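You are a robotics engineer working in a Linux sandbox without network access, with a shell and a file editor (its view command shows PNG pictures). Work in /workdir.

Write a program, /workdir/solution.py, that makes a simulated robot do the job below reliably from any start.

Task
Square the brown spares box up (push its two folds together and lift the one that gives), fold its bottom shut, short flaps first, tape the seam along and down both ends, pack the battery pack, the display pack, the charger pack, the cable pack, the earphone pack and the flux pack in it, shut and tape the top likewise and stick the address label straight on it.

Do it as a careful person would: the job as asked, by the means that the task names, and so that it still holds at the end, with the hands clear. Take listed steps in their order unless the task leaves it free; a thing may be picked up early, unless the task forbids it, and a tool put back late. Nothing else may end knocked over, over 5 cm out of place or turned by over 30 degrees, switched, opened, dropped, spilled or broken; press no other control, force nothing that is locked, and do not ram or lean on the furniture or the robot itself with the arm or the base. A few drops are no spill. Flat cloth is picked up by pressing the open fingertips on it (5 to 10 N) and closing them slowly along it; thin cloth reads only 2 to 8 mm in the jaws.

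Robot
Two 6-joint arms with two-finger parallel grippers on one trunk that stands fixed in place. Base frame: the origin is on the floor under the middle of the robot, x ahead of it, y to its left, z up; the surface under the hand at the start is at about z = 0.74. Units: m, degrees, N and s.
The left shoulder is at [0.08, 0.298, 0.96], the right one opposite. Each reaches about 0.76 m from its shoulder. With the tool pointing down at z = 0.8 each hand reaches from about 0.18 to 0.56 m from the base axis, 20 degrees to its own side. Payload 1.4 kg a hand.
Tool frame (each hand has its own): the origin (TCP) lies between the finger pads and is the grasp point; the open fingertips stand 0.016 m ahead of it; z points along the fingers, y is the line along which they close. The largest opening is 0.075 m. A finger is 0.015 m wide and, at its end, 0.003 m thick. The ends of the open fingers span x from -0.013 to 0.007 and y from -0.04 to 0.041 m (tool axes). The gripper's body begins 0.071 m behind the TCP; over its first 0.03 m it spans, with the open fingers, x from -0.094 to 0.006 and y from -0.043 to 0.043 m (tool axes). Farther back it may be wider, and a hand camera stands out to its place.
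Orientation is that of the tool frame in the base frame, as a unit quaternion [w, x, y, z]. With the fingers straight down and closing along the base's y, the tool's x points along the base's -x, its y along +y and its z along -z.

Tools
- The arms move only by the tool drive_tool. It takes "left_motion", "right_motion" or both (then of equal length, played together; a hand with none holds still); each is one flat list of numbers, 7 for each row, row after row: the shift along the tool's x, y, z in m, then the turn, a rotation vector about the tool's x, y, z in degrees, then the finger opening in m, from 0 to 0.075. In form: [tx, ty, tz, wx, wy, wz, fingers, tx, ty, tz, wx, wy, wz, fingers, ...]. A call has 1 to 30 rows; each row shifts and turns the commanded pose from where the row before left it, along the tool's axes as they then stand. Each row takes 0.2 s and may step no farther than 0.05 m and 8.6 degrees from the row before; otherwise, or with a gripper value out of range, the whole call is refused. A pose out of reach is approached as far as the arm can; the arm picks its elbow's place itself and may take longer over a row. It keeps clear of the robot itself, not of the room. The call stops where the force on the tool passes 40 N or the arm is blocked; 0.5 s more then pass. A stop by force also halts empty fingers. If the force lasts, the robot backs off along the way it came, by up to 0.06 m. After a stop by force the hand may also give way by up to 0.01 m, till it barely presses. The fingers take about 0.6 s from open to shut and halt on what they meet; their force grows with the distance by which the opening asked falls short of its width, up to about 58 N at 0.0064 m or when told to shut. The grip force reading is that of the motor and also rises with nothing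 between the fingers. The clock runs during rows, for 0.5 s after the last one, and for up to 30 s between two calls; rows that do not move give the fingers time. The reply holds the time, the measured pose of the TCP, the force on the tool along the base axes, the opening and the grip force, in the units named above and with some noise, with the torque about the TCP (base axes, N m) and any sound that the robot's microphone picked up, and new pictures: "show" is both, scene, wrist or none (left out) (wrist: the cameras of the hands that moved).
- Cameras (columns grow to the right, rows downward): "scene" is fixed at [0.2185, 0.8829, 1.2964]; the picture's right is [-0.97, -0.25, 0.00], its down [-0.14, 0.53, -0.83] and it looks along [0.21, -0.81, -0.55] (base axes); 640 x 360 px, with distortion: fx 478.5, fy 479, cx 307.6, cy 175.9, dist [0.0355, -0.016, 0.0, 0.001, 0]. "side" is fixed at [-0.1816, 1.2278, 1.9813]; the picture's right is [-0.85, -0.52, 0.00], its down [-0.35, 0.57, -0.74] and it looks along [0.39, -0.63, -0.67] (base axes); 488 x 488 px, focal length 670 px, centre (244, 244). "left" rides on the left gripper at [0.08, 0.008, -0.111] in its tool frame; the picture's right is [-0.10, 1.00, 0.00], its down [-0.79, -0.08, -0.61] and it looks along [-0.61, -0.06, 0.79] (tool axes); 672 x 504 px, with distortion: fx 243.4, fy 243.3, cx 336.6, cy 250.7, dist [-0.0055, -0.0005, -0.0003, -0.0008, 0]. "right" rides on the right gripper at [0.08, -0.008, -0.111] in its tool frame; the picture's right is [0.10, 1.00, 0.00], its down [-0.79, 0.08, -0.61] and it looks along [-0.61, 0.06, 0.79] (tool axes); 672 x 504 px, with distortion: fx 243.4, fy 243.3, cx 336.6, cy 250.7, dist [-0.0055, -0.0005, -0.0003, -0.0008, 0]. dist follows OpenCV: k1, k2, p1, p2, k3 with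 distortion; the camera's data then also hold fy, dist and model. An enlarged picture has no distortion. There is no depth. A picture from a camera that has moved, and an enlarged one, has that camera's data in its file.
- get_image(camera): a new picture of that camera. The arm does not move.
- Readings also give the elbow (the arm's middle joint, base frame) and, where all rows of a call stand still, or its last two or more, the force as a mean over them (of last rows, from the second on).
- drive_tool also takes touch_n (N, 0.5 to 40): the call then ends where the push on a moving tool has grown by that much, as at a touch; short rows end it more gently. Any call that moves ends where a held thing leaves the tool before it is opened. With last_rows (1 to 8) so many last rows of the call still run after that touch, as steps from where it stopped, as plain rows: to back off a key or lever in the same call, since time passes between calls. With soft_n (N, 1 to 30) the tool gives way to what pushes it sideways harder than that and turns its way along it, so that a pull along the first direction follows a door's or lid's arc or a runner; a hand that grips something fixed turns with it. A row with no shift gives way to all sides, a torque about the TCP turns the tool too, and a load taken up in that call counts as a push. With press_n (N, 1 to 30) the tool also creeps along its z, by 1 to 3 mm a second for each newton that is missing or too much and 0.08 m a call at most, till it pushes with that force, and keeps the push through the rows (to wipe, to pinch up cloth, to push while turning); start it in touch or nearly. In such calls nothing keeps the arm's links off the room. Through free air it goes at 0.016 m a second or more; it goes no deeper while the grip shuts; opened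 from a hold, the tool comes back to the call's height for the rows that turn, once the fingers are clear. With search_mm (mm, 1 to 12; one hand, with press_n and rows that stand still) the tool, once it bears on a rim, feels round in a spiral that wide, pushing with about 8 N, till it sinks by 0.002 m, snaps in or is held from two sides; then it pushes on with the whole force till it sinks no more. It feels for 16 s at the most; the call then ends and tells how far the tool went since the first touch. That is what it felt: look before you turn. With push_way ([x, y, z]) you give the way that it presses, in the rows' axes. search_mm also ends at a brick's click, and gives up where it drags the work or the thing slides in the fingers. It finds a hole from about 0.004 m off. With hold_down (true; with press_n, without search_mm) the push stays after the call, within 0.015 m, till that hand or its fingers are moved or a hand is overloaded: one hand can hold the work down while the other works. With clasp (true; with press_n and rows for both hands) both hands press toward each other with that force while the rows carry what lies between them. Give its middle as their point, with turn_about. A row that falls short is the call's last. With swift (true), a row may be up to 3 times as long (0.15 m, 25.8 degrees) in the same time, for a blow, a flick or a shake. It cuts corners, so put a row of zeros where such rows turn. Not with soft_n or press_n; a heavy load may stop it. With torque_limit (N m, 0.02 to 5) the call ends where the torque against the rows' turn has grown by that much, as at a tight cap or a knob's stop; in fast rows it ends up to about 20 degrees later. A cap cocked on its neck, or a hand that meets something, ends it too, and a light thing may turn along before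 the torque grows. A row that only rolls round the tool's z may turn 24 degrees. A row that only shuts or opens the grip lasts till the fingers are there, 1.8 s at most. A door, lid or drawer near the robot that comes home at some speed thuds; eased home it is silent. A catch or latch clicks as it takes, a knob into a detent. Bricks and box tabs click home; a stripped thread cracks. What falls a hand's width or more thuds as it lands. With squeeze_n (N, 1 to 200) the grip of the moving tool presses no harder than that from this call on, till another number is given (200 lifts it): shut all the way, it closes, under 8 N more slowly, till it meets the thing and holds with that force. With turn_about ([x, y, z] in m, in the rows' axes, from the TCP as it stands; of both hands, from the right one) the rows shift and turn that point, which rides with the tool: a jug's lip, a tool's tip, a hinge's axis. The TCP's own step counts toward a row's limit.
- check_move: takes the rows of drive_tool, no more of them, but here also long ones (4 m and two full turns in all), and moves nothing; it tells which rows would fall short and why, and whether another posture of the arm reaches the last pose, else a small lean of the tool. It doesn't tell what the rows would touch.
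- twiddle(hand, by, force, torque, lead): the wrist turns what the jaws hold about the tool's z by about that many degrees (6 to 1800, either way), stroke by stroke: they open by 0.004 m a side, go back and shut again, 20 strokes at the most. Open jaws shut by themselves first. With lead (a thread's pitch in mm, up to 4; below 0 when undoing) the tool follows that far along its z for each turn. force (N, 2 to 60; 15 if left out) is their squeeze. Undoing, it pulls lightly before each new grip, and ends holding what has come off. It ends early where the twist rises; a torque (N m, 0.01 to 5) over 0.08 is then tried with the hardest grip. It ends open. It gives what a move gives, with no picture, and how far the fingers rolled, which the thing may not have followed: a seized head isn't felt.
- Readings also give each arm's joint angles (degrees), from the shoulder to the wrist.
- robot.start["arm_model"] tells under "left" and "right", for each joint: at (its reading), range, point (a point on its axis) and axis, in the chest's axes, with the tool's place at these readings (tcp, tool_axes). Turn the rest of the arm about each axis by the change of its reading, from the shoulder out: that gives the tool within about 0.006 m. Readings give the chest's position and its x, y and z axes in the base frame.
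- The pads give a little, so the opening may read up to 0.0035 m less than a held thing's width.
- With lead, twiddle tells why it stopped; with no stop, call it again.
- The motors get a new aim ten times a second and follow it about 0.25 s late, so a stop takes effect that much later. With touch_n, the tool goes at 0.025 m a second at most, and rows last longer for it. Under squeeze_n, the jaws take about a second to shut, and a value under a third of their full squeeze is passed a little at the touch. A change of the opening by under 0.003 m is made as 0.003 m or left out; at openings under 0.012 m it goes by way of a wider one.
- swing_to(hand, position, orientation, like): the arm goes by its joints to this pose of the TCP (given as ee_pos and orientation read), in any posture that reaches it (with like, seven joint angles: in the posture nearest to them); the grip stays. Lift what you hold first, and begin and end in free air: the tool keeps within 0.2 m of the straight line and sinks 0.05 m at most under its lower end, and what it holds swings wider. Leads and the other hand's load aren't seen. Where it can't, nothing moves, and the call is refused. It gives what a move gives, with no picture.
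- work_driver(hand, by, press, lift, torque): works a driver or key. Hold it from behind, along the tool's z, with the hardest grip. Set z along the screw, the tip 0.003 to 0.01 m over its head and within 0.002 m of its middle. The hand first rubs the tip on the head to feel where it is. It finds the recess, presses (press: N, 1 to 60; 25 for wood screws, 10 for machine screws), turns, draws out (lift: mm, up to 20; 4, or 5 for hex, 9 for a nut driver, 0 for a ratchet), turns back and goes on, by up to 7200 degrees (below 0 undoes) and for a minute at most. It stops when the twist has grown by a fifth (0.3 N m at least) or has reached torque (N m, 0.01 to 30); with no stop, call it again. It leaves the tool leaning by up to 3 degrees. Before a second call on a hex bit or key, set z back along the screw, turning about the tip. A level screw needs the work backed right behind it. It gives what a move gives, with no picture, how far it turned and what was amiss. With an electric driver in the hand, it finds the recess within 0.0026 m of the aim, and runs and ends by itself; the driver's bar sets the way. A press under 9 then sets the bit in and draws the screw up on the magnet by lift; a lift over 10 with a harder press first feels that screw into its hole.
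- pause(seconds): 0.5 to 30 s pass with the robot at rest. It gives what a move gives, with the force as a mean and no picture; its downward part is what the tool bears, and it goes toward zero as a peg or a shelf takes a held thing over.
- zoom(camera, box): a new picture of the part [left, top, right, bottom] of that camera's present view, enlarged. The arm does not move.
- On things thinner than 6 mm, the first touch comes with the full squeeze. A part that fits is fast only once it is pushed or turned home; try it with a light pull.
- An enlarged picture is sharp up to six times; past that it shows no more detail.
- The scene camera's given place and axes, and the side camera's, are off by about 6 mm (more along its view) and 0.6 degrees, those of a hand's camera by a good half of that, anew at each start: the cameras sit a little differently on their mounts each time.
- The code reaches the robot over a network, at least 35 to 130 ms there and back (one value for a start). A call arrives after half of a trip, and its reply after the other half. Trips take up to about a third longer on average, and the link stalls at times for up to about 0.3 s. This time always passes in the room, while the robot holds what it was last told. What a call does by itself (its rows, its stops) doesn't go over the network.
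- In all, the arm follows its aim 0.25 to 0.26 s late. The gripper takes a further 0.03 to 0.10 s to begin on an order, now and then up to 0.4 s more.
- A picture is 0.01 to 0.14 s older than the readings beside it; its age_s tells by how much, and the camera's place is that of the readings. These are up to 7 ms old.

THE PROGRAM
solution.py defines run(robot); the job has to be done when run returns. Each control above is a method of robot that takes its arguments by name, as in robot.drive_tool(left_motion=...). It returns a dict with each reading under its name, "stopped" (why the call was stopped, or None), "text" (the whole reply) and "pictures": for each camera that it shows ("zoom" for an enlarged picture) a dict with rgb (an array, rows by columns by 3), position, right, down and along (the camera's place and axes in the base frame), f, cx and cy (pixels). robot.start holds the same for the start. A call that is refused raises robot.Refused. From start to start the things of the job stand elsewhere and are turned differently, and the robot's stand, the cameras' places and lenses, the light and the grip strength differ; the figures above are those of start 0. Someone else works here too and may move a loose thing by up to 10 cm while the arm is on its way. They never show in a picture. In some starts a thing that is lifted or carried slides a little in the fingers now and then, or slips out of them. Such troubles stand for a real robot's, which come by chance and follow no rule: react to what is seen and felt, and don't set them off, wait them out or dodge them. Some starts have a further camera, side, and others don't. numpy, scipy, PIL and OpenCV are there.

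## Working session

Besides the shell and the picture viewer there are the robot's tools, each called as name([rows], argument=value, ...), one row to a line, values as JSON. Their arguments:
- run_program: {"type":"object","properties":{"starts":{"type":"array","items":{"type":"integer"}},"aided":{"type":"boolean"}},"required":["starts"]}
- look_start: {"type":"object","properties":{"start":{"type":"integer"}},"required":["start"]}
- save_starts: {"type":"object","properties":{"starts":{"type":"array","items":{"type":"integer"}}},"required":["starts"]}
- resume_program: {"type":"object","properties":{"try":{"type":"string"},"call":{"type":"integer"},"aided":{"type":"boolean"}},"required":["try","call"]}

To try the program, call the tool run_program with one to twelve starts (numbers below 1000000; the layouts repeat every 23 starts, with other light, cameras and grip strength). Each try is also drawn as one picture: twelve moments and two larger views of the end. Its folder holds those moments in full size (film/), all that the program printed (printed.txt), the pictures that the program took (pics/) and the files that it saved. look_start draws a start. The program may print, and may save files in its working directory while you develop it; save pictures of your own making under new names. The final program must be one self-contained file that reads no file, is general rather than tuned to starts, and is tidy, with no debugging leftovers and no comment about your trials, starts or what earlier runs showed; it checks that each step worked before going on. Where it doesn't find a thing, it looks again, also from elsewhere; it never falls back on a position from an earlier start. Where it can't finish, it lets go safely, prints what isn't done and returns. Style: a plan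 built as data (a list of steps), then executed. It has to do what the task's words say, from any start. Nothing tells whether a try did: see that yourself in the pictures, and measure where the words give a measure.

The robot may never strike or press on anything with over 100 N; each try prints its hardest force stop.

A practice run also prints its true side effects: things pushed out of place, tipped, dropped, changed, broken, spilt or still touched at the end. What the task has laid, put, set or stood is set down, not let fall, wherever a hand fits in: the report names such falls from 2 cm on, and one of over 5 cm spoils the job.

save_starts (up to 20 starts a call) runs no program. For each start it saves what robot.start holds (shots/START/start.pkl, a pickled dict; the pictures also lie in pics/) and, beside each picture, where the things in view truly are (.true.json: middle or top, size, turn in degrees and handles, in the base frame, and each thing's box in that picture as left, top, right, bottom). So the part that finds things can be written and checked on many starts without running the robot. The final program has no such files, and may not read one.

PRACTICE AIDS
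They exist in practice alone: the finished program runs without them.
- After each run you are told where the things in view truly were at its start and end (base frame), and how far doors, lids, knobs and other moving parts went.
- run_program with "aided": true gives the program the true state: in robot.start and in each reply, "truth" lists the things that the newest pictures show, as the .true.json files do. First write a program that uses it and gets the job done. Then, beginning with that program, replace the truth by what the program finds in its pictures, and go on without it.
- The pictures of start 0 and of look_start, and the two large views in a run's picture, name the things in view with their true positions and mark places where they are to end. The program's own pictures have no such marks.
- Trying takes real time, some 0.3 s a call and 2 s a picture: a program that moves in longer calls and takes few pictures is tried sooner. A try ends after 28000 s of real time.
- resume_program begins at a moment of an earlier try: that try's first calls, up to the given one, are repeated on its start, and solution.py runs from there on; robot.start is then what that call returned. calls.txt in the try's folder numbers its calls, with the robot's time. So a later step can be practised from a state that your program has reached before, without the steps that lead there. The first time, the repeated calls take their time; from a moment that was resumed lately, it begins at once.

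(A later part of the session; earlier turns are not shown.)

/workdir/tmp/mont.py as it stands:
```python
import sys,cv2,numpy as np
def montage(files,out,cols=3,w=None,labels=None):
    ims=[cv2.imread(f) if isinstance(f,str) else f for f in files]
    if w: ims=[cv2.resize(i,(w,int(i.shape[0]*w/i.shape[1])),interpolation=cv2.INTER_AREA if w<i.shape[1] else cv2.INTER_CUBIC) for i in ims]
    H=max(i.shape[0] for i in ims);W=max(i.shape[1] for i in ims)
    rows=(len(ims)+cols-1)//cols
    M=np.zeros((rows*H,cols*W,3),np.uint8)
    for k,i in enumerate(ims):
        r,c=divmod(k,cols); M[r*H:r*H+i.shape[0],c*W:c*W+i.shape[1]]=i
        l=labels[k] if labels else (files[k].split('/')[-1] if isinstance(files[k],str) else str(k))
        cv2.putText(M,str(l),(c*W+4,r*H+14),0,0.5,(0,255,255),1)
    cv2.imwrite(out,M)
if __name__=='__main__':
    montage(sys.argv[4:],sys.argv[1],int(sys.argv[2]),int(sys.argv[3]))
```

View /workdir/tmp/m1.png

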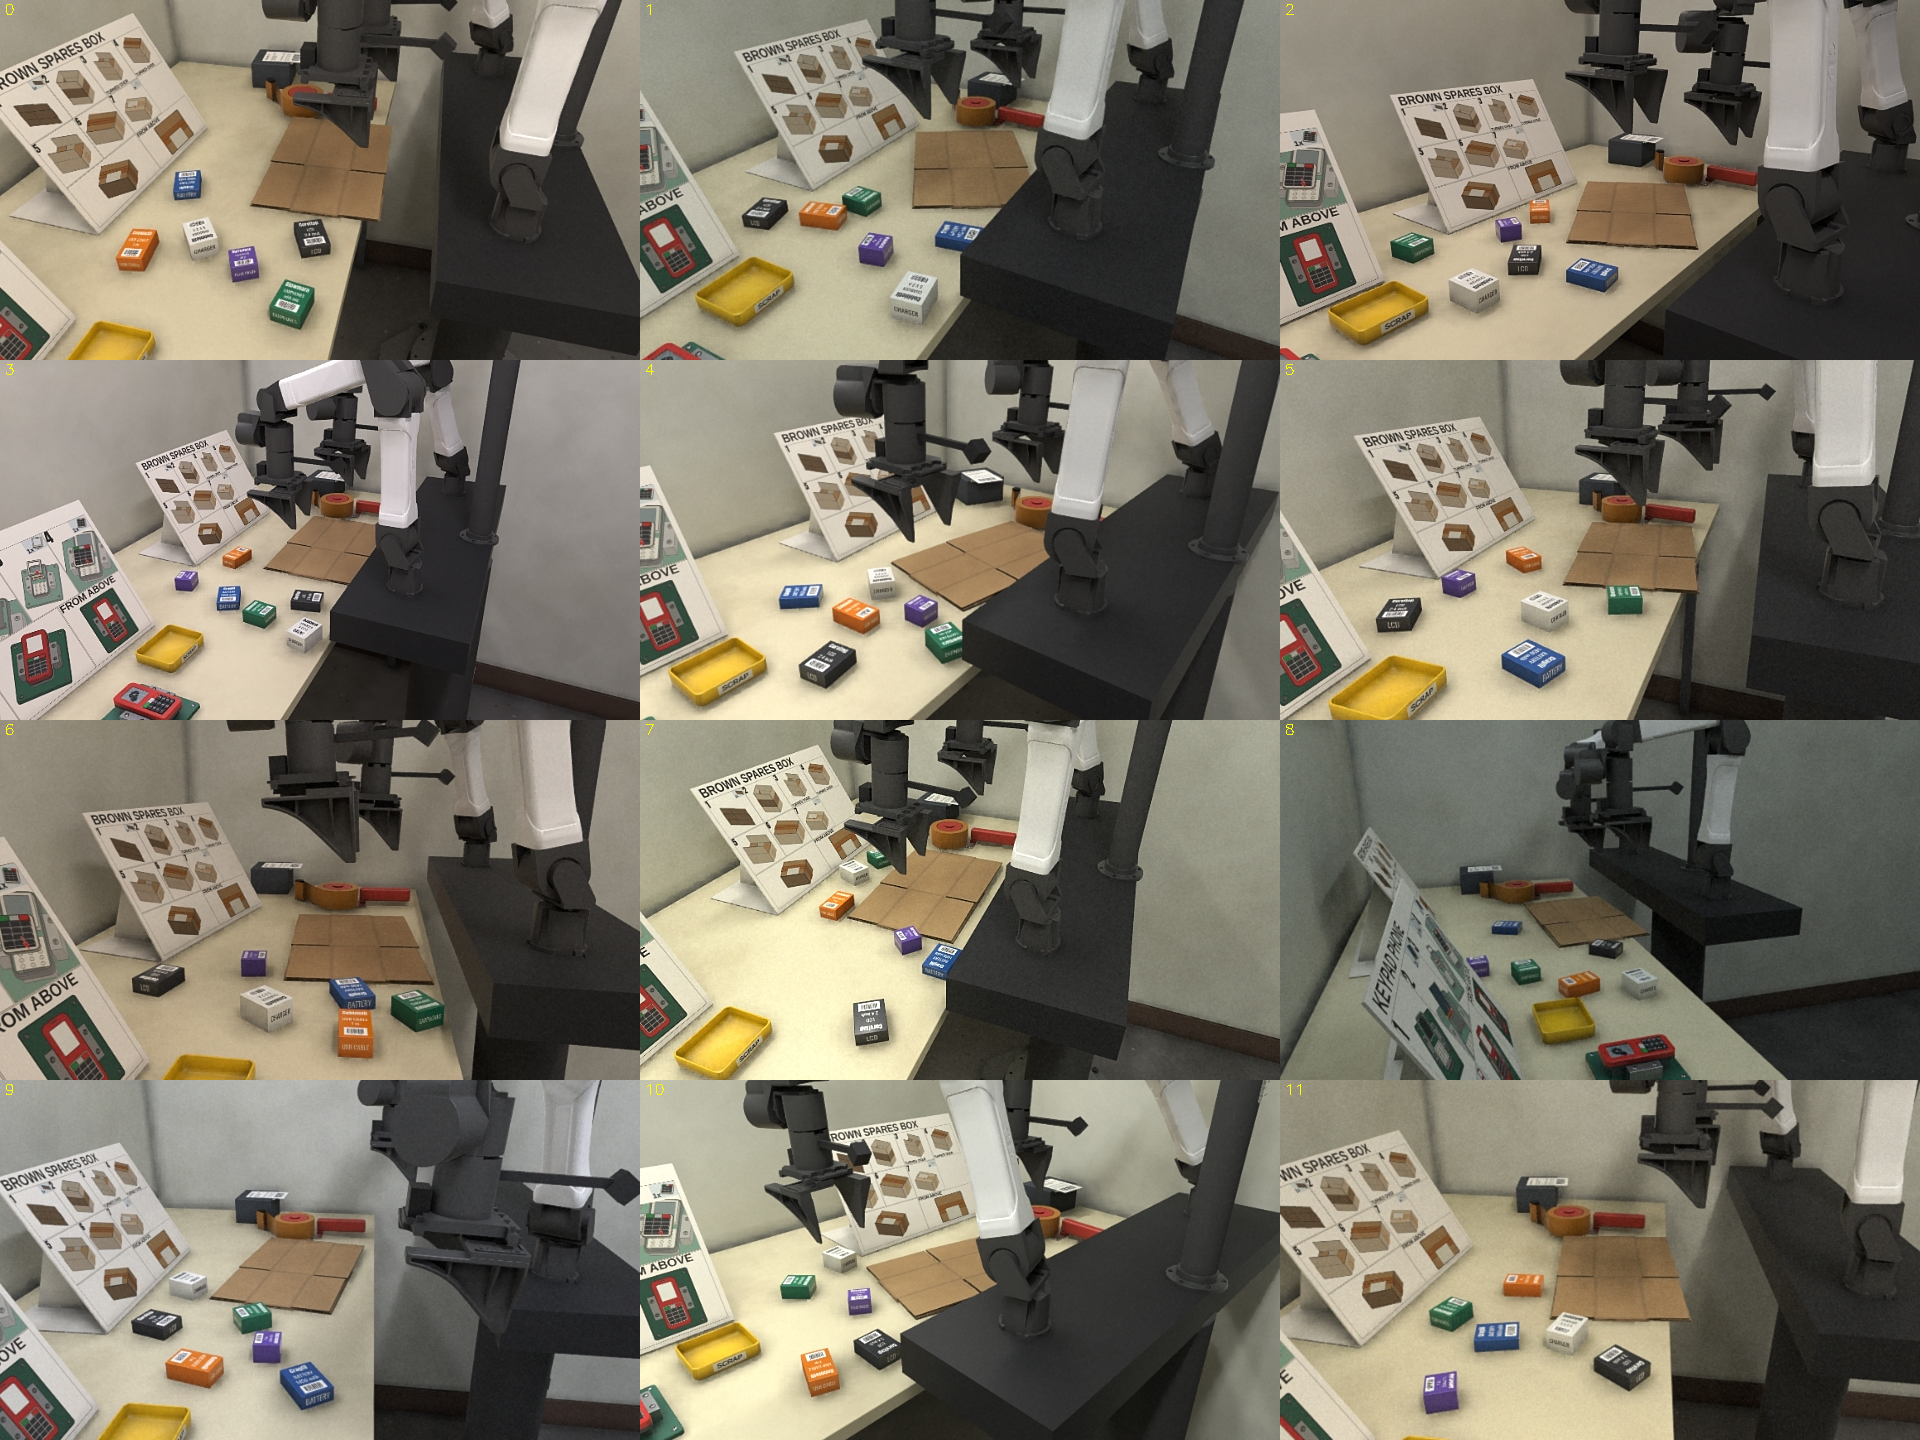

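View /workdir/tmp/m2.png

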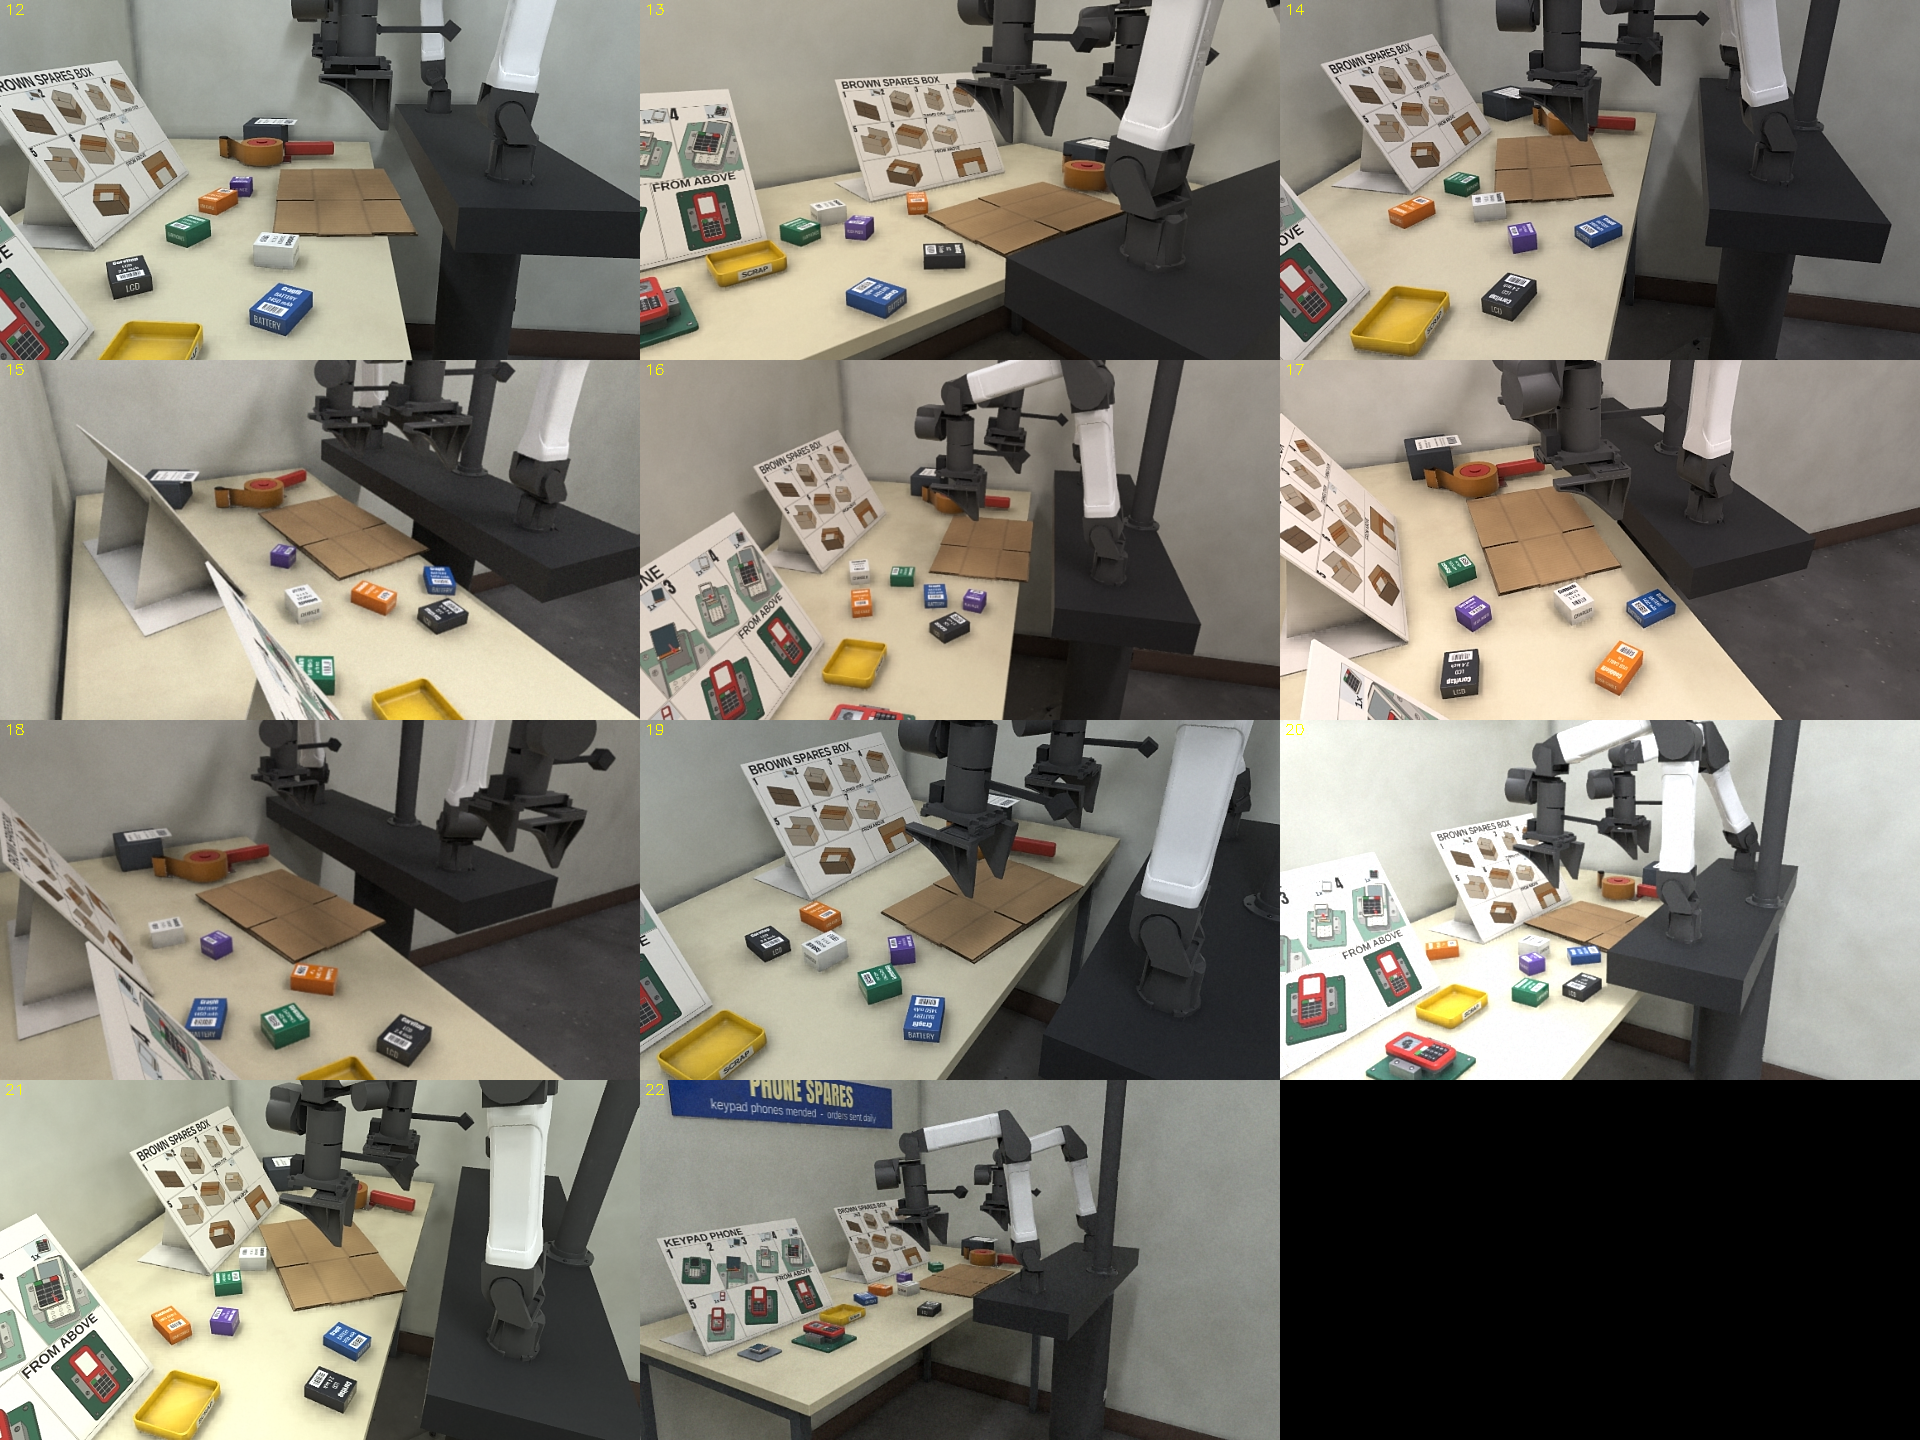

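```bash
cd /workdir; cat > solution.py <<'E'
import numpy as np
from PIL import Image
def run(robot):
    for i,b in enumerate([(100,10,300,122),(110,70,310,182),(130,120,330,232),(300,50,460,140)]):
        r=robot.zoom(camera='scene',box=list(b))
        p=r['pictures']['zoom']
        print({k:(v.shape if k=='rgb' else v) for k,v in p.items()})
    print(r['text'])
    print([k for k in r])
    print([m for m in dir(robot) if not m.startswith('_')])
E

```

```text
(no output)
```

run_program(starts=[19], aided=true)

```text
start 19: the program ran to its end; ended at 0 s after 4 calls; force stops 0; side effects: none; picture: runs/003_start19/film.png
truly, at the start (base frame, m): brown spares box middle [0.457, 0.088, 0.742], turned -102.0 degrees; battery pack middle [0.352, 0.382, 0.751], turned 25.0 degrees; brown spares box inside top [0.416, 0.097, 0.818], turned -102.0 degrees; display pack middle [0.696, 0.367, 0.752], turned -104.0 degrees; charger pack middle [0.586, 0.338, 0.758], turned -12.0 degrees; cable pack middle [0.678, 0.253, 0.754], turned -96.0 degrees; earphone pack middle [0.453, 0.357, 0.755], turned 148.0 degrees; flux pack middle [0.476, 0.267, 0.756], turned 133.0 degrees; address label middle [0.623, -0.401, 0.815], turned -93.0 degrees; brown spares box back bottom flap middle [0.34, -0.039, 0.751], turned to 0.0 degrees (shut 90.0, open 0.0); brown spares box right bottom flap middle [0.337, -0.075, 0.744], turned to -0.0 degrees (shut 90.0, open 0.0); brown spares box back wall middle [0.425, -0.058, 0.751], turned to 178.0 degrees (shut 90.0, open 0.0); brown spares box left bottom flap middle [0.384, 0.14, 0.748], turned to 0.0 degrees (shut 90.0, open 0.0); brown spares box front bottom flap middle [0.372, 0.107, 0.742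], turned to 0.0 degrees (shut 90.0, open 0.0); brown spares box left wall middle [0.464, 0.123, 0.748], turned to 2.0 degrees (shut 90.0, open 0.0); brown spares box back top flap middle [0.509, -0.077, 0.751], turned to 0.0 degrees (shut 90.0, open 0.0)
truly, at the end (base frame, m): brown spares box middle [0.457, 0.088, 0.742], turned -102.0 degrees; battery pack middle [0.352, 0.382, 0.751], turned 25.0 degrees; brown spares box inside top [0.416, 0.097, 0.818], turned -102.0 degrees; display pack middle [0.696, 0.367, 0.752], turned -104.0 degrees; charger pack middle [0.586, 0.338, 0.758], turned -12.0 degrees; cable pack middle [0.678, 0.253, 0.754], turned -96.0 degrees; earphone pack middle [0.453, 0.357, 0.755], turned 148.0 degrees; flux pack middle [0.476, 0.267, 0.756], turned 133.0 degrees; address label middle [0.623, -0.401, 0.815], turned -93.0 degrees; brown spares box back bottom flap middle [0.34, -0.039, 0.751], turned to 0.0 degrees (shut 90.0, open 0.0); brown spares box right bottom flap middle [0.337, -0.075, 0.744], turned to -0.0 degrees (shut 90.0, open 0.0); brown spares box back wall middle [0.425, -0.058, 0.751], turned to 178.0 degrees (shut 90.0, open 0.0); brown spares box left bottom flap middle [0.384, 0.14, 0.748], turned to 0.0 degrees (shut 90.0, open 0.0); brown spares box front bottom flap middle [0.372, 0.107, 0.742], turned to 0.0 degrees (shut 90.0, open 0.0); brown spares box left wall middle [0.464, 0.123, 0.748], turned to 2.0 degrees (shut 90.0, open 0.0); brown spares box back top flap middle [0.509, -0.077, 0.751], turned to 0.0 degrees (shut 90.0, open 0.0)
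truly, parts that move: brown spares box back bottom flap turns from 90 (shut) to 0 (open) degrees: 0 at the start, 0 to 0 on the way, 0 at the end; brown spares box right bottom flap turns from 90 (shut) to 0 (open) degrees: -0 at the start, -0 to -0 on the way, -0 at the end; brown spares box back wall turns from 90 (shut) to 0 (open) degrees: 178 at the start, 178 to 178 on the way, 178 at the end; brown spares box left bottom flap turns from 90 (shut) to 0 (open) degrees: 0 at the start, 0 to 0 on the way, 0 at the end; brown spares box front bottom flap turns from 90 (shut) to 0 (open) degrees: 0 at the start, 0 to 0 on the way, 0 at the end; brown spares box left wall turns from 90 (shut) to 0 (open) degrees: 2 at the start, 2 to 2 on the way, 2 at the end; brown spares box back top flap turns from 90 (shut) to 0 (open) degrees: 0 at the start, 0 to 0 on the way, 0 at the end
{'position': array([0.0549, 0.8268, 1.2407]), 'right': array([-0.865 , -0.5018,  0.    ]), 'down': array([-0.2435,  0.4196, -0.8744]), 'along': array([ 0.4388, -0.7564, -0.4852]), 'f': 1569.8, 'cx': 664.1, 'cy': 530.5, 'age_s': 0.097, 'rgb': (358, 640, 3)}
{'position': array([0.0549, 0.8268, 1.2407]), 'right': array([-0.865 , -0.5018,  0.    ]), 'down': array([-0.2435,  0.4196, -0.8744]), 'along': array([ 0.4388, -0.7564, -0.4852]), 'f': 1566.4, 'cx': 631.6, 'cy': 338.7, 'age_s': 0.08, 'rgb': (358, 640, 3)}
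{'position': array([0.0549, 0.8268, 1.2407]), 'right': array([-0.865 , -0.5018,  0.    ]), 'down': array([-0.2435,  0.4196, -0.8744]), 'along': array([ 0.4388, -0.7564, -0.4852]), 'f': 1565.2, 'cx': 567.6, 'cy': 178.7, 'age_s': 0.053, 'rgb': (358, 640, 3)}
{'position': array([0.0549, 0.8268, 1.2407]), 'right': array([-0.865 , -0.5018,  0.    ]), 'down': array([-0.2435,  0.4196, -0.8744]), 'along': array([ 0.4388, -0.7564, -0.4852]), 'f': 1951.1, 'cx': 32.1, 'cy': 501.1, 'age_s': 0.113, 'rgb': (358, 640, 3)}
3.99 times; it has an f, cx and cy of its own
['stopped', 'text', '3.99 times; it has an f, cx and cy of its own', 'truth', 'pictures']
['Refused', 'start']
```

```bash
cd /workdir; ls -R runs/003_start19; cat runs/003_start19/calls.txt; python3 tmp/mont.py tmp/m.png 2 640 runs/003_start19/pics/00[1-4]*zoom*.png
```

```text
runs/003_start19:
calls.txt
film
film.png
pics
printed.txt
solution.py

runs/003_start19/film:
00_0s.png
01_0s.png
02_0s.png
03_0s.png
04_0s.png
05_0s.png
06_0s.png
07_0s.png
08_0s.png
09_0s.png
10_0s.png
11_0s.png

runs/003_start19/pics:
000_left.json
000_left.png
000_right.json
000_right.png
000_scene.json
000_scene.png
000_side.json
000_side.png
001_zoom.json
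001_zoom.png
002_zoom.json
002_zoom.png
003_zoom.json
003_zoom.png
004_zoom.json
004_zoom.png
1 0.1 s zoom
2 0.1 s zoom
3 0.1 s zoom
4 0.2 s zoom
```

View /workdir/tmp/m.png

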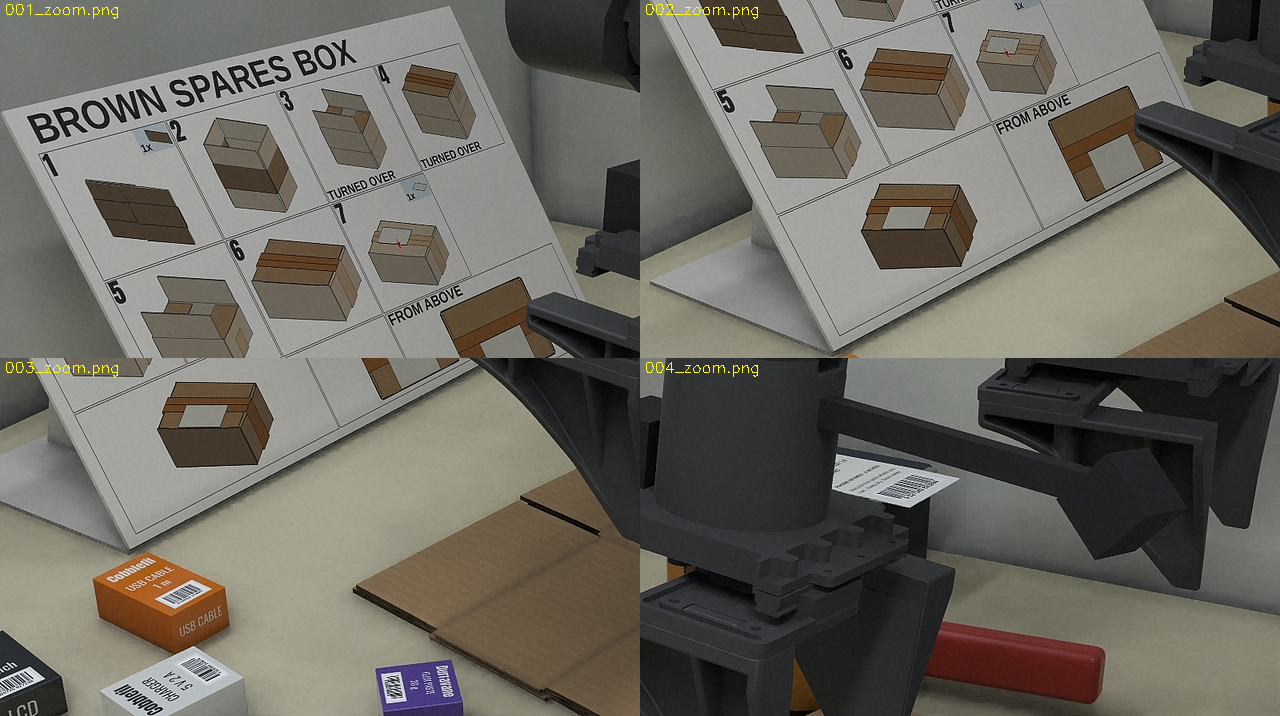

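```bash
cd /workdir; mkdir -p src exp; cat > src/base0.py <<'E'
import numpy as np, cv2, json, pickle
from scipy.spatial.transform import Rotation as Rot
def quat2R(q): return Rot.from_quat([q[1],q[2],q[3],q[0]]).as_matrix()
def R2quat(R):
    q=Rot.from_matrix(R).as_quat(); return [float(q[3]),float(q[0]),float(q[1]),float(q[2])]
def rot(axis,deg):
    a=np.array(axis,float); return Rot.from_rotvec(a/np.linalg.norm(a)*np.radians(deg)).as_matrix()
def frame(z,x):
    z=np.array(z,float); z/=np.linalg.norm(z); x=np.array(x,float); x=x-z*(x@z); x/=np.linalg.norm(x)
    return np.column_stack([x,np.cross(z,x),z])
DOWN=frame([0,0,-1],[-1,0,0])
class B:
    def __init__(s,robot):
        s.r=robot; s.last=robot.start; s.cmd={}; s.g={}; s.log=[]
        for h in('left','right'): s.sync(h); s.g[h]=s.last[h+'_grip_width']
    def pose(s,h): return np.array(s.last[h+'_ee_pos']),quat2R(s.last[h+'_orientation'])
    def sync(s,h): s.cmd[h]=s.pose(h)
    def rep(s,tag,hs=('left','right')):
        for h in hs:
            p,R=s.pose(h); cp,cR=s.cmd[h]
            print(f"{tag} t={s.last['clock']} {h} p={p.round(4)} err={((p-cp)*1000).round(1)} rerr={np.degrees(Rot.from_matrix(R@cR.T).as_rotvec()).round(1)} F={s.last[h+'_force']} g={s.last[h+'_grip_width']} q={s.last[h+'_joint angles']} {s.last['stopped'] or ''}")
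    def move(s,step=0.02,turn=6,show=None,n=None,kw={},**goals):
        N=1
        for h,(p,R,*g) in goals.items():
            p0,R0=s.cmd[h]
            N=max(N,int(np.ceil(np.linalg.norm(np.array(p)-p0)/step)),int(np.ceil(np.degrees(Rot.from_matrix(R0.T@R).magnitude())/turn)))
        if n: N=n
        paths={}
        for h,(p,R,*g) in goals.items():
            p0,R0=s.cmd[h]; rv=Rot.from_matrix(R0.T@R).as_rotvec()
            if g: s.g[h]=g[0]
            paths[h]=[(p0+(np.array(p)-p0)*k/N,R0@Rot.from_rotvec(rv*k/N).as_matrix(),s.g[h]) for k in range(1,N+1)]
        return s.play(paths,show,**kw)
    def play(s,paths,show=None,**kw):
        N=len(next(iter(paths.values())))
        for i in range(0,N,30):
            a=dict(kw)
            for h,P in paths.items():
                rows=[]
                for p,R,g in P[i:i+30]:
                    p0,R0=s.cmd[h]
                    rows+=list(R0.T@(p-p0))+list(np.degrees(Rot.from_matrix(R0.T@R).as_rotvec()))+[g]
                    s.cmd[h]=(p,R); s.g[h]=g
                a[h+'_motion']=[float(v) for v in rows]
            if show and i+30>=N: a['show']=show
            s.last=s.r.drive_tool(**a)
            if s.last['stopped']:
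                print('STOP',s.last['stopped'])
                for h in paths: s.sync(h)
                break
        return s.last
E
cat > exp/e1.py <<'E'
def run(robot):
    b=B(robot)
    print(robot.start['truth'][:2])
    b.move(right=([0.40,-0.20,0.96],DOWN),left=([0.3,0.4,1.0],DOWN),show='wrist'); b.rep('a')
    print(b.last['text'])
    for t in b.last['truth']: print(t)
    b.move(right=([0.40,-0.20,0.96],DOWN)); b.rep('same')
    b.move(right=([0.40,-0.20,0.96],DOWN)); b.rep('same')
    R=rot([0,1,0],30)@DOWN
    b.move(right=([0.46,-0.20,0.90],R),show='wrist'); b.rep('b')
    robot.zoom(camera='right',box=[200,40,480,250])
    b.move(right=([0.54,-0.20,0.84],R),show='wrist'); b.rep('c')
    robot.zoom(camera='right',box=[200,40,480,250])
    b.move(right=([0.54,-0.20,0.92],R)); b.rep('c')
    b.move(right=([0.53,-0.36,0.92],R),show='wrist'); b.rep('d')
    robot.zoom(camera='right',box=[200,40,480,250])
    robot.zoom(camera='scene',box=[210,110,350,190])
    robot.zoom(camera='scene',box=[210,125,290,170])
    robot.get_image(camera='side')
    R=rot([0,1,0],-40)@DOWN
    b.move(right=([0.5,0.0,1.0],R),show='wrist'); b.rep('e')
E
cat > mk.sh <<'E'
#!/bin/bash
cat "$@" > solution.py
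E
chmod +x mk.sh; ./mk.sh src/base0.py exp/e1.py
```

```text
(no output)
```

run_program(starts=[12], aided=true)

```text
start 12: the program ran to its end; ended at 15 s after 14 calls; force stops 0; side effects: none; picture: runs/004_start12/film.png
truly, at the start (base frame, m): brown spares box middle [0.317, 0.166, 0.742], turned -85.0 degrees; battery pack middle [0.385, 0.516, 0.751], turned 157.0 degrees; brown spares box inside top [0.275, 0.163, 0.818], turned -85.0 degrees; display pack middle [0.605, 0.454, 0.752], turned -148.0 degrees; charger pack middle [0.411, 0.372, 0.758], turned 83.0 degrees; cable pack middle [0.555, 0.154, 0.754], turned -22.0 degrees; earphone pack middle [0.569, 0.302, 0.755], turned 152.0 degrees; flux pack middle [0.527, 0.069, 0.756], turned 2.0 degrees; address label middle [0.509, -0.354, 0.815], turned -93.0 degrees; brown spares box left bottom flap middle [0.232, 0.194, 0.748], turned to 0.0 degrees (shut 90.0, open 0.0); brown spares box left wall middle [0.314, 0.201, 0.748], turned to 2.0 degrees (shut 90.0, open 0.0); brown spares box front bottom flap middle [0.231, 0.159, 0.742], turned to 0.0 degrees (shut 90.0, open 0.0); brown spares box left top flap middle [0.396, 0.209, 0.748], turned to 0.0 degrees (shut 90.0, open 0.0); label feeder middle [0.535, -0.355, 0.777], turned -93.0 degrees; brown spares box front top flap middle [0.403, 0.174, 0.742], turned to 0.0 degrees (shut 90.0, open 0.0); red tape gun middle [0.489, -0.195, 0.769], turned 7.0 degrees
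truly, at the end (base frame, m): brown spares box middle [0.317, 0.166, 0.742], turned -85.0 degrees; battery pack middle [0.385, 0.516, 0.751], turned 157.0 degrees; brown spares box inside top [0.275, 0.163, 0.818], turned -85.0 degrees; display pack middle [0.605, 0.454, 0.752], turned -148.0 degrees; charger pack middle [0.411, 0.372, 0.758], turned 83.0 degrees; cable pack middle [0.555, 0.154, 0.754], turned -22.0 degrees; earphone pack middle [0.569, 0.302, 0.755], turned 152.0 degrees; flux pack middle [0.527, 0.069, 0.756], turned 2.0 degrees; address label middle [0.509, -0.354, 0.815], turned -93.0 degrees; brown spares box back wall middle [0.33, 0.017, 0.751], turned to 178.0 degrees (shut 90.0, open 0.0); brown spares box back top flap middle [0.416, 0.025, 0.751], turned to 0.0 degrees (shut 90.0, open 0.0); brown spares box back bottom flap middle [0.244, 0.01, 0.751], turned to 0.0 degrees (shut 90.0, open 0.0); brown spares box front top flap middle [0.403, 0.174, 0.742], turned to 0.0 degrees (shut 90.0, open 0.0); brown spares box left wall middle [0.314, 0.201, 0.748], turned to 2.0 degrees (shut 90.0, open 0.0); brown spares box front bottom flap middle [0.231, 0.159, 0.742], turned to 0.0 degrees (shut 90.0, open 0.0); brown spares box left bottom flap middle [0.232, 0.194, 0.748], turned to 0.0 degrees (shut 90.0, open 0.0)
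truly, parts that move: brown spares box left bottom flap turns from 90 (shut) to 0 (open) degrees: 0 at the start, 0 to 0 on the way, 0 at the end; brown spares box left wall turns from 90 (shut) to 0 (open) degrees: 2 at the start, 2 to 2 on the way, 2 at the end; brown spares box front bottom flap turns from 90 (shut) to 0 (open) degrees: 0 at the start, 0 to 0 on the way, 0 at the end; brown spares box left top flap turns from 90 (shut) to 0 (open) degrees: 0 at the start, 0 to 0 on the way, 0 at the end; brown spares box front top flap turns from 90 (shut) to 0 (open) degrees: 0 at the start, 0 to 0 on the way, 0 at the end; brown spares box right top flap turns from 90 (shut) to 0 (open) degrees: -0 at the start, -0 to -0 on the way, -0 at the end; brown spares box right wall turns from 90 (shut) to 0 (open) degrees: 2 at the start, 2 to 2 on the way, 2 at the end; brown spares box back top flap turns from 90 (shut) to 0 (open) degrees: 0 at the start, 0 to 0 on the way, 0 at the end
s box right bottom flap', 'centre': [0.251, -0.025, 0.744], 'handles': [[0.219, -0.004, 0.744]], 'moves': 'turns', 'axis': [-0.09, 1.0, -0.03], 'pivot': [0.289, -0.022, 0.744], 'now': -0.0, 'shut_open': [90.0, 0.0]}
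same t=3.4 left p=[0.2971 0.3995 0.9996] err=[-2.9 -0.5 -0.4] rerr=[ 0.7 -0.3  0.5] F=[-3.3, -1.7, -3.1] g=0.075 q=[-19.2, 5.3, 0.0, 94.5, 79.6, 90.6, -18.7] 
same t=3.4 right p=[ 0.3978 -0.2022  0.9623] err=[-2.2 -2.2  2.3] rerr=[ 0.2 -0.5  0.6] F=[-3.9, -1.8, -3.0] g=0.075 q=[14.4, 27.0, 0.0, 75.0, 77.4, 89.9, 13.8] 
same t=4.3 left p=[0.2971 0.3995 0.9996] err=[-2.9 -0.5 -0.4] rerr=[ 0.7 -0.3  0.3] F=[-3.7, -2.3, -2.5] g=0.075 q=[-19.2, 5.3, 0.0, 94.5, 79.6, 90.6, -18.7] 
same t=4.3 right p=[ 0.3978 -0.2022  0.9623] err=[-2.2 -2.2  2.3] rerr=[ 0.2 -0.5  0.6] F=[-4.9, -2.6, -2.5] g=0.075 q=[14.4, 27.0, 0.0, 75.0, 77.4, 89.9, 13.8] 
b t=5.3 left p=[0.2971 0.3994 0.9996] err=[-2.9 -0.6 -0.4] rerr=[ 0.7 -0.3  0.3] F=[-2.8, -1.5, -1.7] g=0.075 q=[-19.2, 5.3, 0.0, 94.5, 79.7, 90.6, -18.7] 
b t=5.3 right p=[ 0.4168 -0.1995  0.9429] err=[-43.2   0.5  42.9] rerr=[ -0.5 -23.2  -0.1] F=[-6.4, -1.6, -2.6] g=0.075 q=[13.6, 39.8, 0.0, 60.8, 86.1, 88.9, 13.7] 
c t=6.3 left p=[0.2971 0.3994 0.9996] err=[-2.9 -0.6 -0.4] rerr=[ 0.7 -0.3  0.3] F=[-3.9, -1.4, -2.6] g=0.075 q=[-19.2, 5.3, 0.0, 94.5, 79.7, 90.6, -18.7] 
c t=6.3 right p=[ 0.4196 -0.1999  0.9435] err=[-1.204e+02  1.000e-01  1.035e+02] rerr=[ -0.5 -22.5   0. ] F=[-7.1, -1.0, -1.2] g=0.075 q=[13.4, 41.3, 0.0, 58.4, 87.6, 88.7, 13.5] 
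c t=7.3 left p=[0.2971 0.3994 0.9996] err=[-2.9 -0.6 -0.4] rerr=[ 0.7 -0.3  0.3] F=[-3.3, -1.6, -3.1] g=0.075 q=[-19.2, 5.3, 0.0, 94.5, 79.7, 90.6, -18.7] 
c t=7.3 right p=[ 0.4188 -0.2001  0.9438] err=[-1.212e+02 -1.000e-01  2.380e+01] rerr=[ -0.5 -22.5   0. ] F=[-2.1, -0.5, -1.4] g=0.075 q=[13.4, 41.2, 0.0, 58.5, 87.7, 88.7, 13.5] 
d t=9.7 left p=[0.2971 0.3994 0.9996] err=[-2.9 -0.6 -0.4] rerr=[ 0.7 -0.3  0.3] F=[-3.2, -2.0, -2.6] g=0.075 q=[-19.2, 5.3, 0.0, 94.5, 79.7, 90.6, -18.8] 
d t=9.7 right p=[ 0.4083 -0.3573  0.9349] err=[-121.7    2.7   14.9] rerr=[  0.5 -20.9  -1.1] F=[3.7, -0.1, 0.5] g=0.075 q=[-8.2, 37.7, 0.0, 66.8, 84.5, 90.5, -7.2] 
e t=14.6 left p=[0.2971 0.3994 0.9996] err=[-2.9 -0.6 -0.4] rerr=[ 0.7 -0.3  0.3] F=[-3.9, -1.9, -1.7] g=0.075 q=[-19.2, 5.3, 0.0, 94.5, 79.7, 90.6, -18.8] 
e t=14.6 right p=[ 0.3438 -0.0064  0.9954] err=[-156.2   -6.4   -4.6] rerr=[ -0.9 -19.9   1.8] F=[-0.9, -3.3, -0.4] g=0.075 q=[61.0, 4.1, 0.0, 111.1, 24.0, 138.6, 39.8]
```

```bash
cd /workdir; cut -c1-420 runs/004_start12/printed.txt | sed -n 2,42p; ls runs/004_start12/pics | grep png | tr '\n' ' '; python3 tmp/mont.py tmp/m.png 3 640 runs/004_start12/pics/{001_right,004_right,005_zoom,009_right,010_zoom,011_zoom,012_zoom,013_side,014_right}.png
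```

```text
a t=2.6 left p=[0.2986 0.3998 0.9993] err=[-1.4 -0.2 -0.7] rerr=[ 0.9 -0.7  0.7] F=[-3.2, -1.6, -1.3] g=0.075 q=[-19.2, 5.3, 0.0, 94.5, 79.3, 90.7, -18.5] 
a t=2.6 right p=[ 0.3994 -0.2022  0.962 ] err=[-0.6 -2.2  2. ] rerr=[ 0.3 -0.9  0.9] F=[-5.3, -2.3, -2.4] g=0.075 q=[14.4, 27.0, 0.0, 75.0, 77.1, 89.9, 13.5] 
clock: 2.6
left_ee_pos: [0.2986, 0.3998, 0.9993]
left_orientation: [0.006, -0.006, 1.0, 0.008]
left_force: [-3.2, -1.6, -1.3]
left_torque: [0.03, 0.01, 0.03]
left_grip_width: 0.075
left_grasp_force: 0.3
left_joint angles: [-19.2, 5.3, 0.0, 94.5, 79.3, 90.7, -18.5]
left_elbow: [0.1018, 0.3151, 1.2232]
right_ee_pos: [0.3994, -0.2022, 0.962]
right_orientation: [0.008, -0.008, 1.0, 0.003]
right_force: [-5.3, -2.3, -2.4]
right_torque: [-0.01, -0.05, 0.06]
right_grip_width: 0.075
right_grasp_force: 0.0
right_joint angles: [14.4, 27.0, 0.0, 75.0, 77.1, 89.9, 13.5]
right_elbow: [0.195, -0.2649, 1.1952]
left joints allow a turn about the tool's z of: [100.0, -140.0]
right joints allow a turn about the tool's z of: [100.0, -140.0]
chest position: [0.0001, 0.0001, 0.9599]
chest axes: [[1.0, 0.0, 0.0], [0.0, 1.0, 0.0], [0.0, 0.0, 1.0]]
{'name': 'brown spares box', 'centre': [0.317, 0.166, 0.742], 'size': [0.22, 0.096, 0.004], 'yaw': -85.0, 'tilt': 0, 'foot_top_z': [0.74, 0.743]}
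{'name': 'battery pack', 'centre': [0.385, 0.516, 0.751], 'size': [0.05, 0.07, 0.022], 'yaw': 157.0, 'tilt': 0, 'foot_top_z': [0.74, 0.762]}
{'name': 'brown spares box inside', 'top': [0.275, 0.163, 0.818], 'size': [0.208, 0.138], 'yaw': -85.0}
{'name': 'display pack', 'centre': [0.605, 0.454, 0.752], 'size': [0.05, 0.068, 0.024], 'yaw': -148.0, 'tilt': 0, 'foot_top_z': [0.74, 0.764]}
{'name': 'charger pack', 'centre': [0.411, 0.372, 0.758], 'size': [0.046, 0.06, 0.036], 'yaw': 83.0, 'tilt': 0, 'foot_top_z': [0.74, 0.776]}
{'name': 'cable pack', 'centre': [0.555, 0.154, 0.754], 'size': [0.042, 0.072, 0.028], 'yaw': -22.0, 'tilt': 0, 'foot_top_z': [0.74, 0.768]}
{'name': 'earphone pack', 'centre': [0.569, 0.302, 0.755], 'size': [0.048, 0.056, 0.03], 'yaw': 152.0, 'tilt': 0, 'foot_top_z': [0.74, 0.77]}
{'name': 'flux pack', 'centre': [0.527, 0.069, 0.756], 'size': [0.042, 0.042, 0.032], 'yaw': 2.0, 'tilt': 0, 'foot_top_z': [0.74, 0.772]}
{'name': 'address label', 'centre': [0.509, -0.354, 0.815], 'size': [0.076, 0.114, 0.0], 'yaw': -93.0, 'tilt': 0, 'foot_top_z': [0.814, 0.816]}
{'name': 'red tape gun', 'centre': [0.489, -0.195, 0.769], 'size': [0.307, 0.125, 0.058], 'yaw': 7.0, 'tilt': 0, 'foot_top_z': [0.74, 0.798], 'handles': [[0.398, -0.224, 0.769]]}
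{'name': 'label feeder', 'centre': [0.535, -0.355, 0.777], 'size': [0.12, 0.118, 0.075], 'yaw': -93.0, 'tilt': 0, 'foot_top_z': [0.74, 0.815]}
{'name': 'brown spares box right top flap', 'centre': [0.415, -0.011, 0.744], 'handles': [[0.445, -0.008, 0.744]], 'moves': 'turns', 'axis': [0.09, -1.0, 0.03], 'pivot': [0.377, -0.014, 0.744], 'now': -0.0, 'shut_open': [90.0, 0.0]}
{'name': 'brown spares box right wall', 'centre': [0.333, -0.018, 0.744], 'moves': 'turns', 'axis': [-1.0, -0.09, 0.0], 'pivot': [0.327, 0.057, 0.743], 'now': 2.0, 'shut_open': [90.0, 0.0]}
{'name': 'brown spares box back top flap', 'centre': [0.416, 0.025, 0.751], 'handles': [[0.446, 0.027, 0.751]], 'moves': 'turns', 'axis': [-0.09, 1.0, 0.0], 'pivot': [0.378, 0.021, 0.751], 'now': 0.0, 'shut_open': [90.0, 0.0]}
{'name': 'brown spares box back wall', 'centre': [0.33, 0.017, 0.751], 'moves': 'turns', 'axis': [-1.0, -0.09, 0.0], 'pivot': [0.34, -0.093, 0.749], 'now': 178.0, 'shut_open': [90.0, 0.0]}
{'name': 'brown spares box right bottom flap', 'centre': [0.251, -0.025, 0.744], 'handles': [[0.219, -0.004, 0.744]], 'moves': 'turns', 'axis': [-0.09, 1.0, -0.03], 'pivot': [0.289, -0.022, 0.744], 'now': -0.0, 'shut_open': [90.0, 0.0]}
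same t=3.4 left p=[0.2971 0.3995 0.9996] err=[-2.9 -0.5 -0.4] rerr=[ 0.7 -0.3  0.5] F=[-3.3, -1.7, -3.1] g=0.075 q=[-19.2, 5.3, 0.0, 94.5, 79.6, 90.6, -18.7] 
same t=3.4 right p=[ 0.3978 -0.2022  0.9623] err=[-2.2 -2.2  2.3] rerr=[ 0.2 -0.5  0.6] F=[-3.9, -1.8, -3.0] g=0.075 q=[14.4, 27.0, 0.0, 75.0, 77.4, 89.9, 13.8] 
000_left.png 000_right.png 000_scene.png 000_side.png 001_left.png 001_right.png 004_right.png 006_zoom.png 007_right.png 008_zoom.png 010_right.png 011_zoom.png 012_zoom.png 013_zoom.png 014_side.png 015_right.png [ WARN:0@0.026] global loadsave.cpp:275 findDecoder imread_('runs/004_start12/pics/005_zoom.png'): can't open/read file: check file path/integrity
[ WARN:0@0.026] global loadsave.cpp:275 findDecoder imread_('runs/004_start12/pics/009_right.png'): can't open/read file: check file path/integrity
[ WARN:0@0.026] global loadsave.cpp:275 findDecoder imread_('runs/004_start12/pics/010_zoom.png'): can't open/read file: check file path/integrity
[ WARN:0@0.041] global loadsave.cpp:275 findDecoder imread_('runs/004_start12/pics/013_side.png'): can't open/read file: check file path/integrity
[ WARN:0@0.041] global loadsave.cpp:275 findDecoder imread_('runs/004_start12/pics/014_right.png'): can't open/read file: check file path/integrity
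Traceback (most recent call last):
  File "/workdir/tmp/mont.py", line 14, in <module>
    montage(sys.argv[4:],sys.argv[1],int(sys.argv[2]),int(sys.argv[3]))
    ~~~~~~~^^^^^^^^^^^^^^^^^^^^^^^^^^^^^^^^^^^^^^^^^^^^^^^^^^^^^^^^^^^^
  File "/workdir/tmp/mont.py", line 4, in montage
    if w: ims=[cv2.resize(i,(w,int(i.shape[0]*w/i.shape[1])),interpolation=cv2.INTER_AREA if w<i.shape[1] else cv2.INTER_CUBIC) for i in ims]
                                   ^^^^^^^
AttributeError: 'NoneType' object has no attribute 'shape'
```

View /workdir/tmp/m.png

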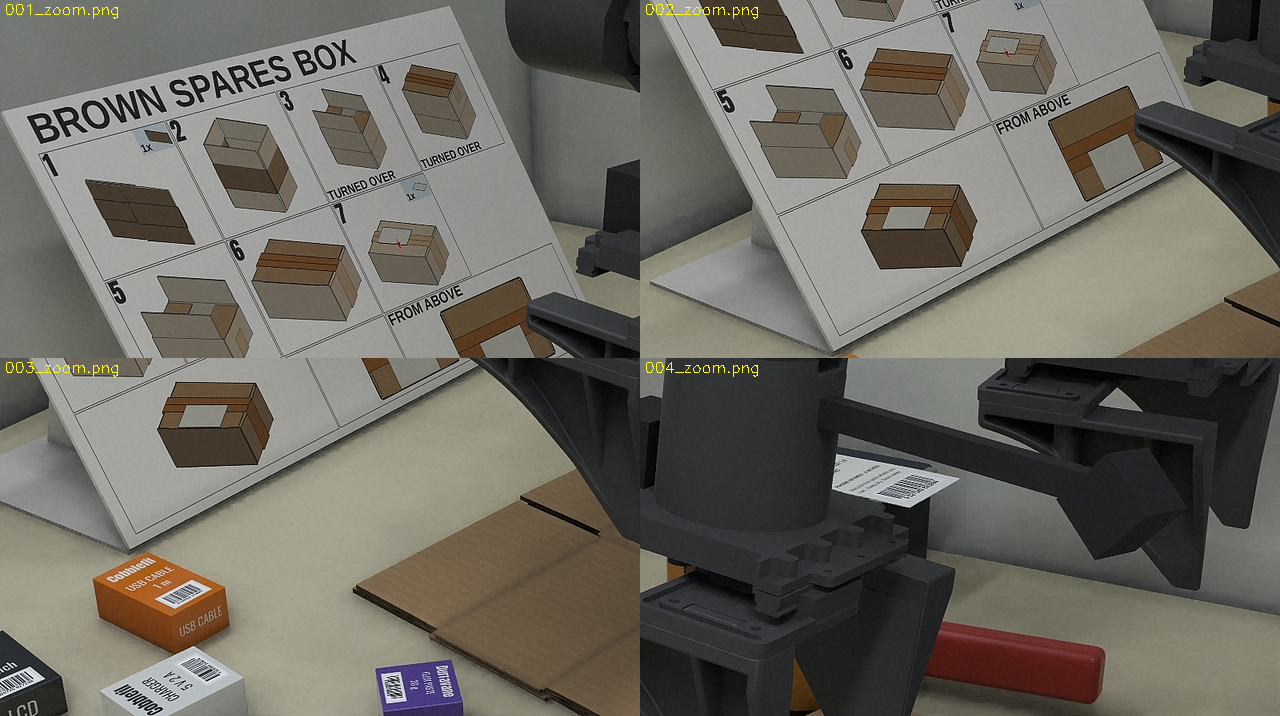

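```bash
cd /workdir; python3 tmp/mont.py tmp/m.png 3 640 runs/004_start12/pics/{001_right,006_zoom,011_zoom,012_zoom,013_zoom,015_right}.png
```

```text
(no output)
```

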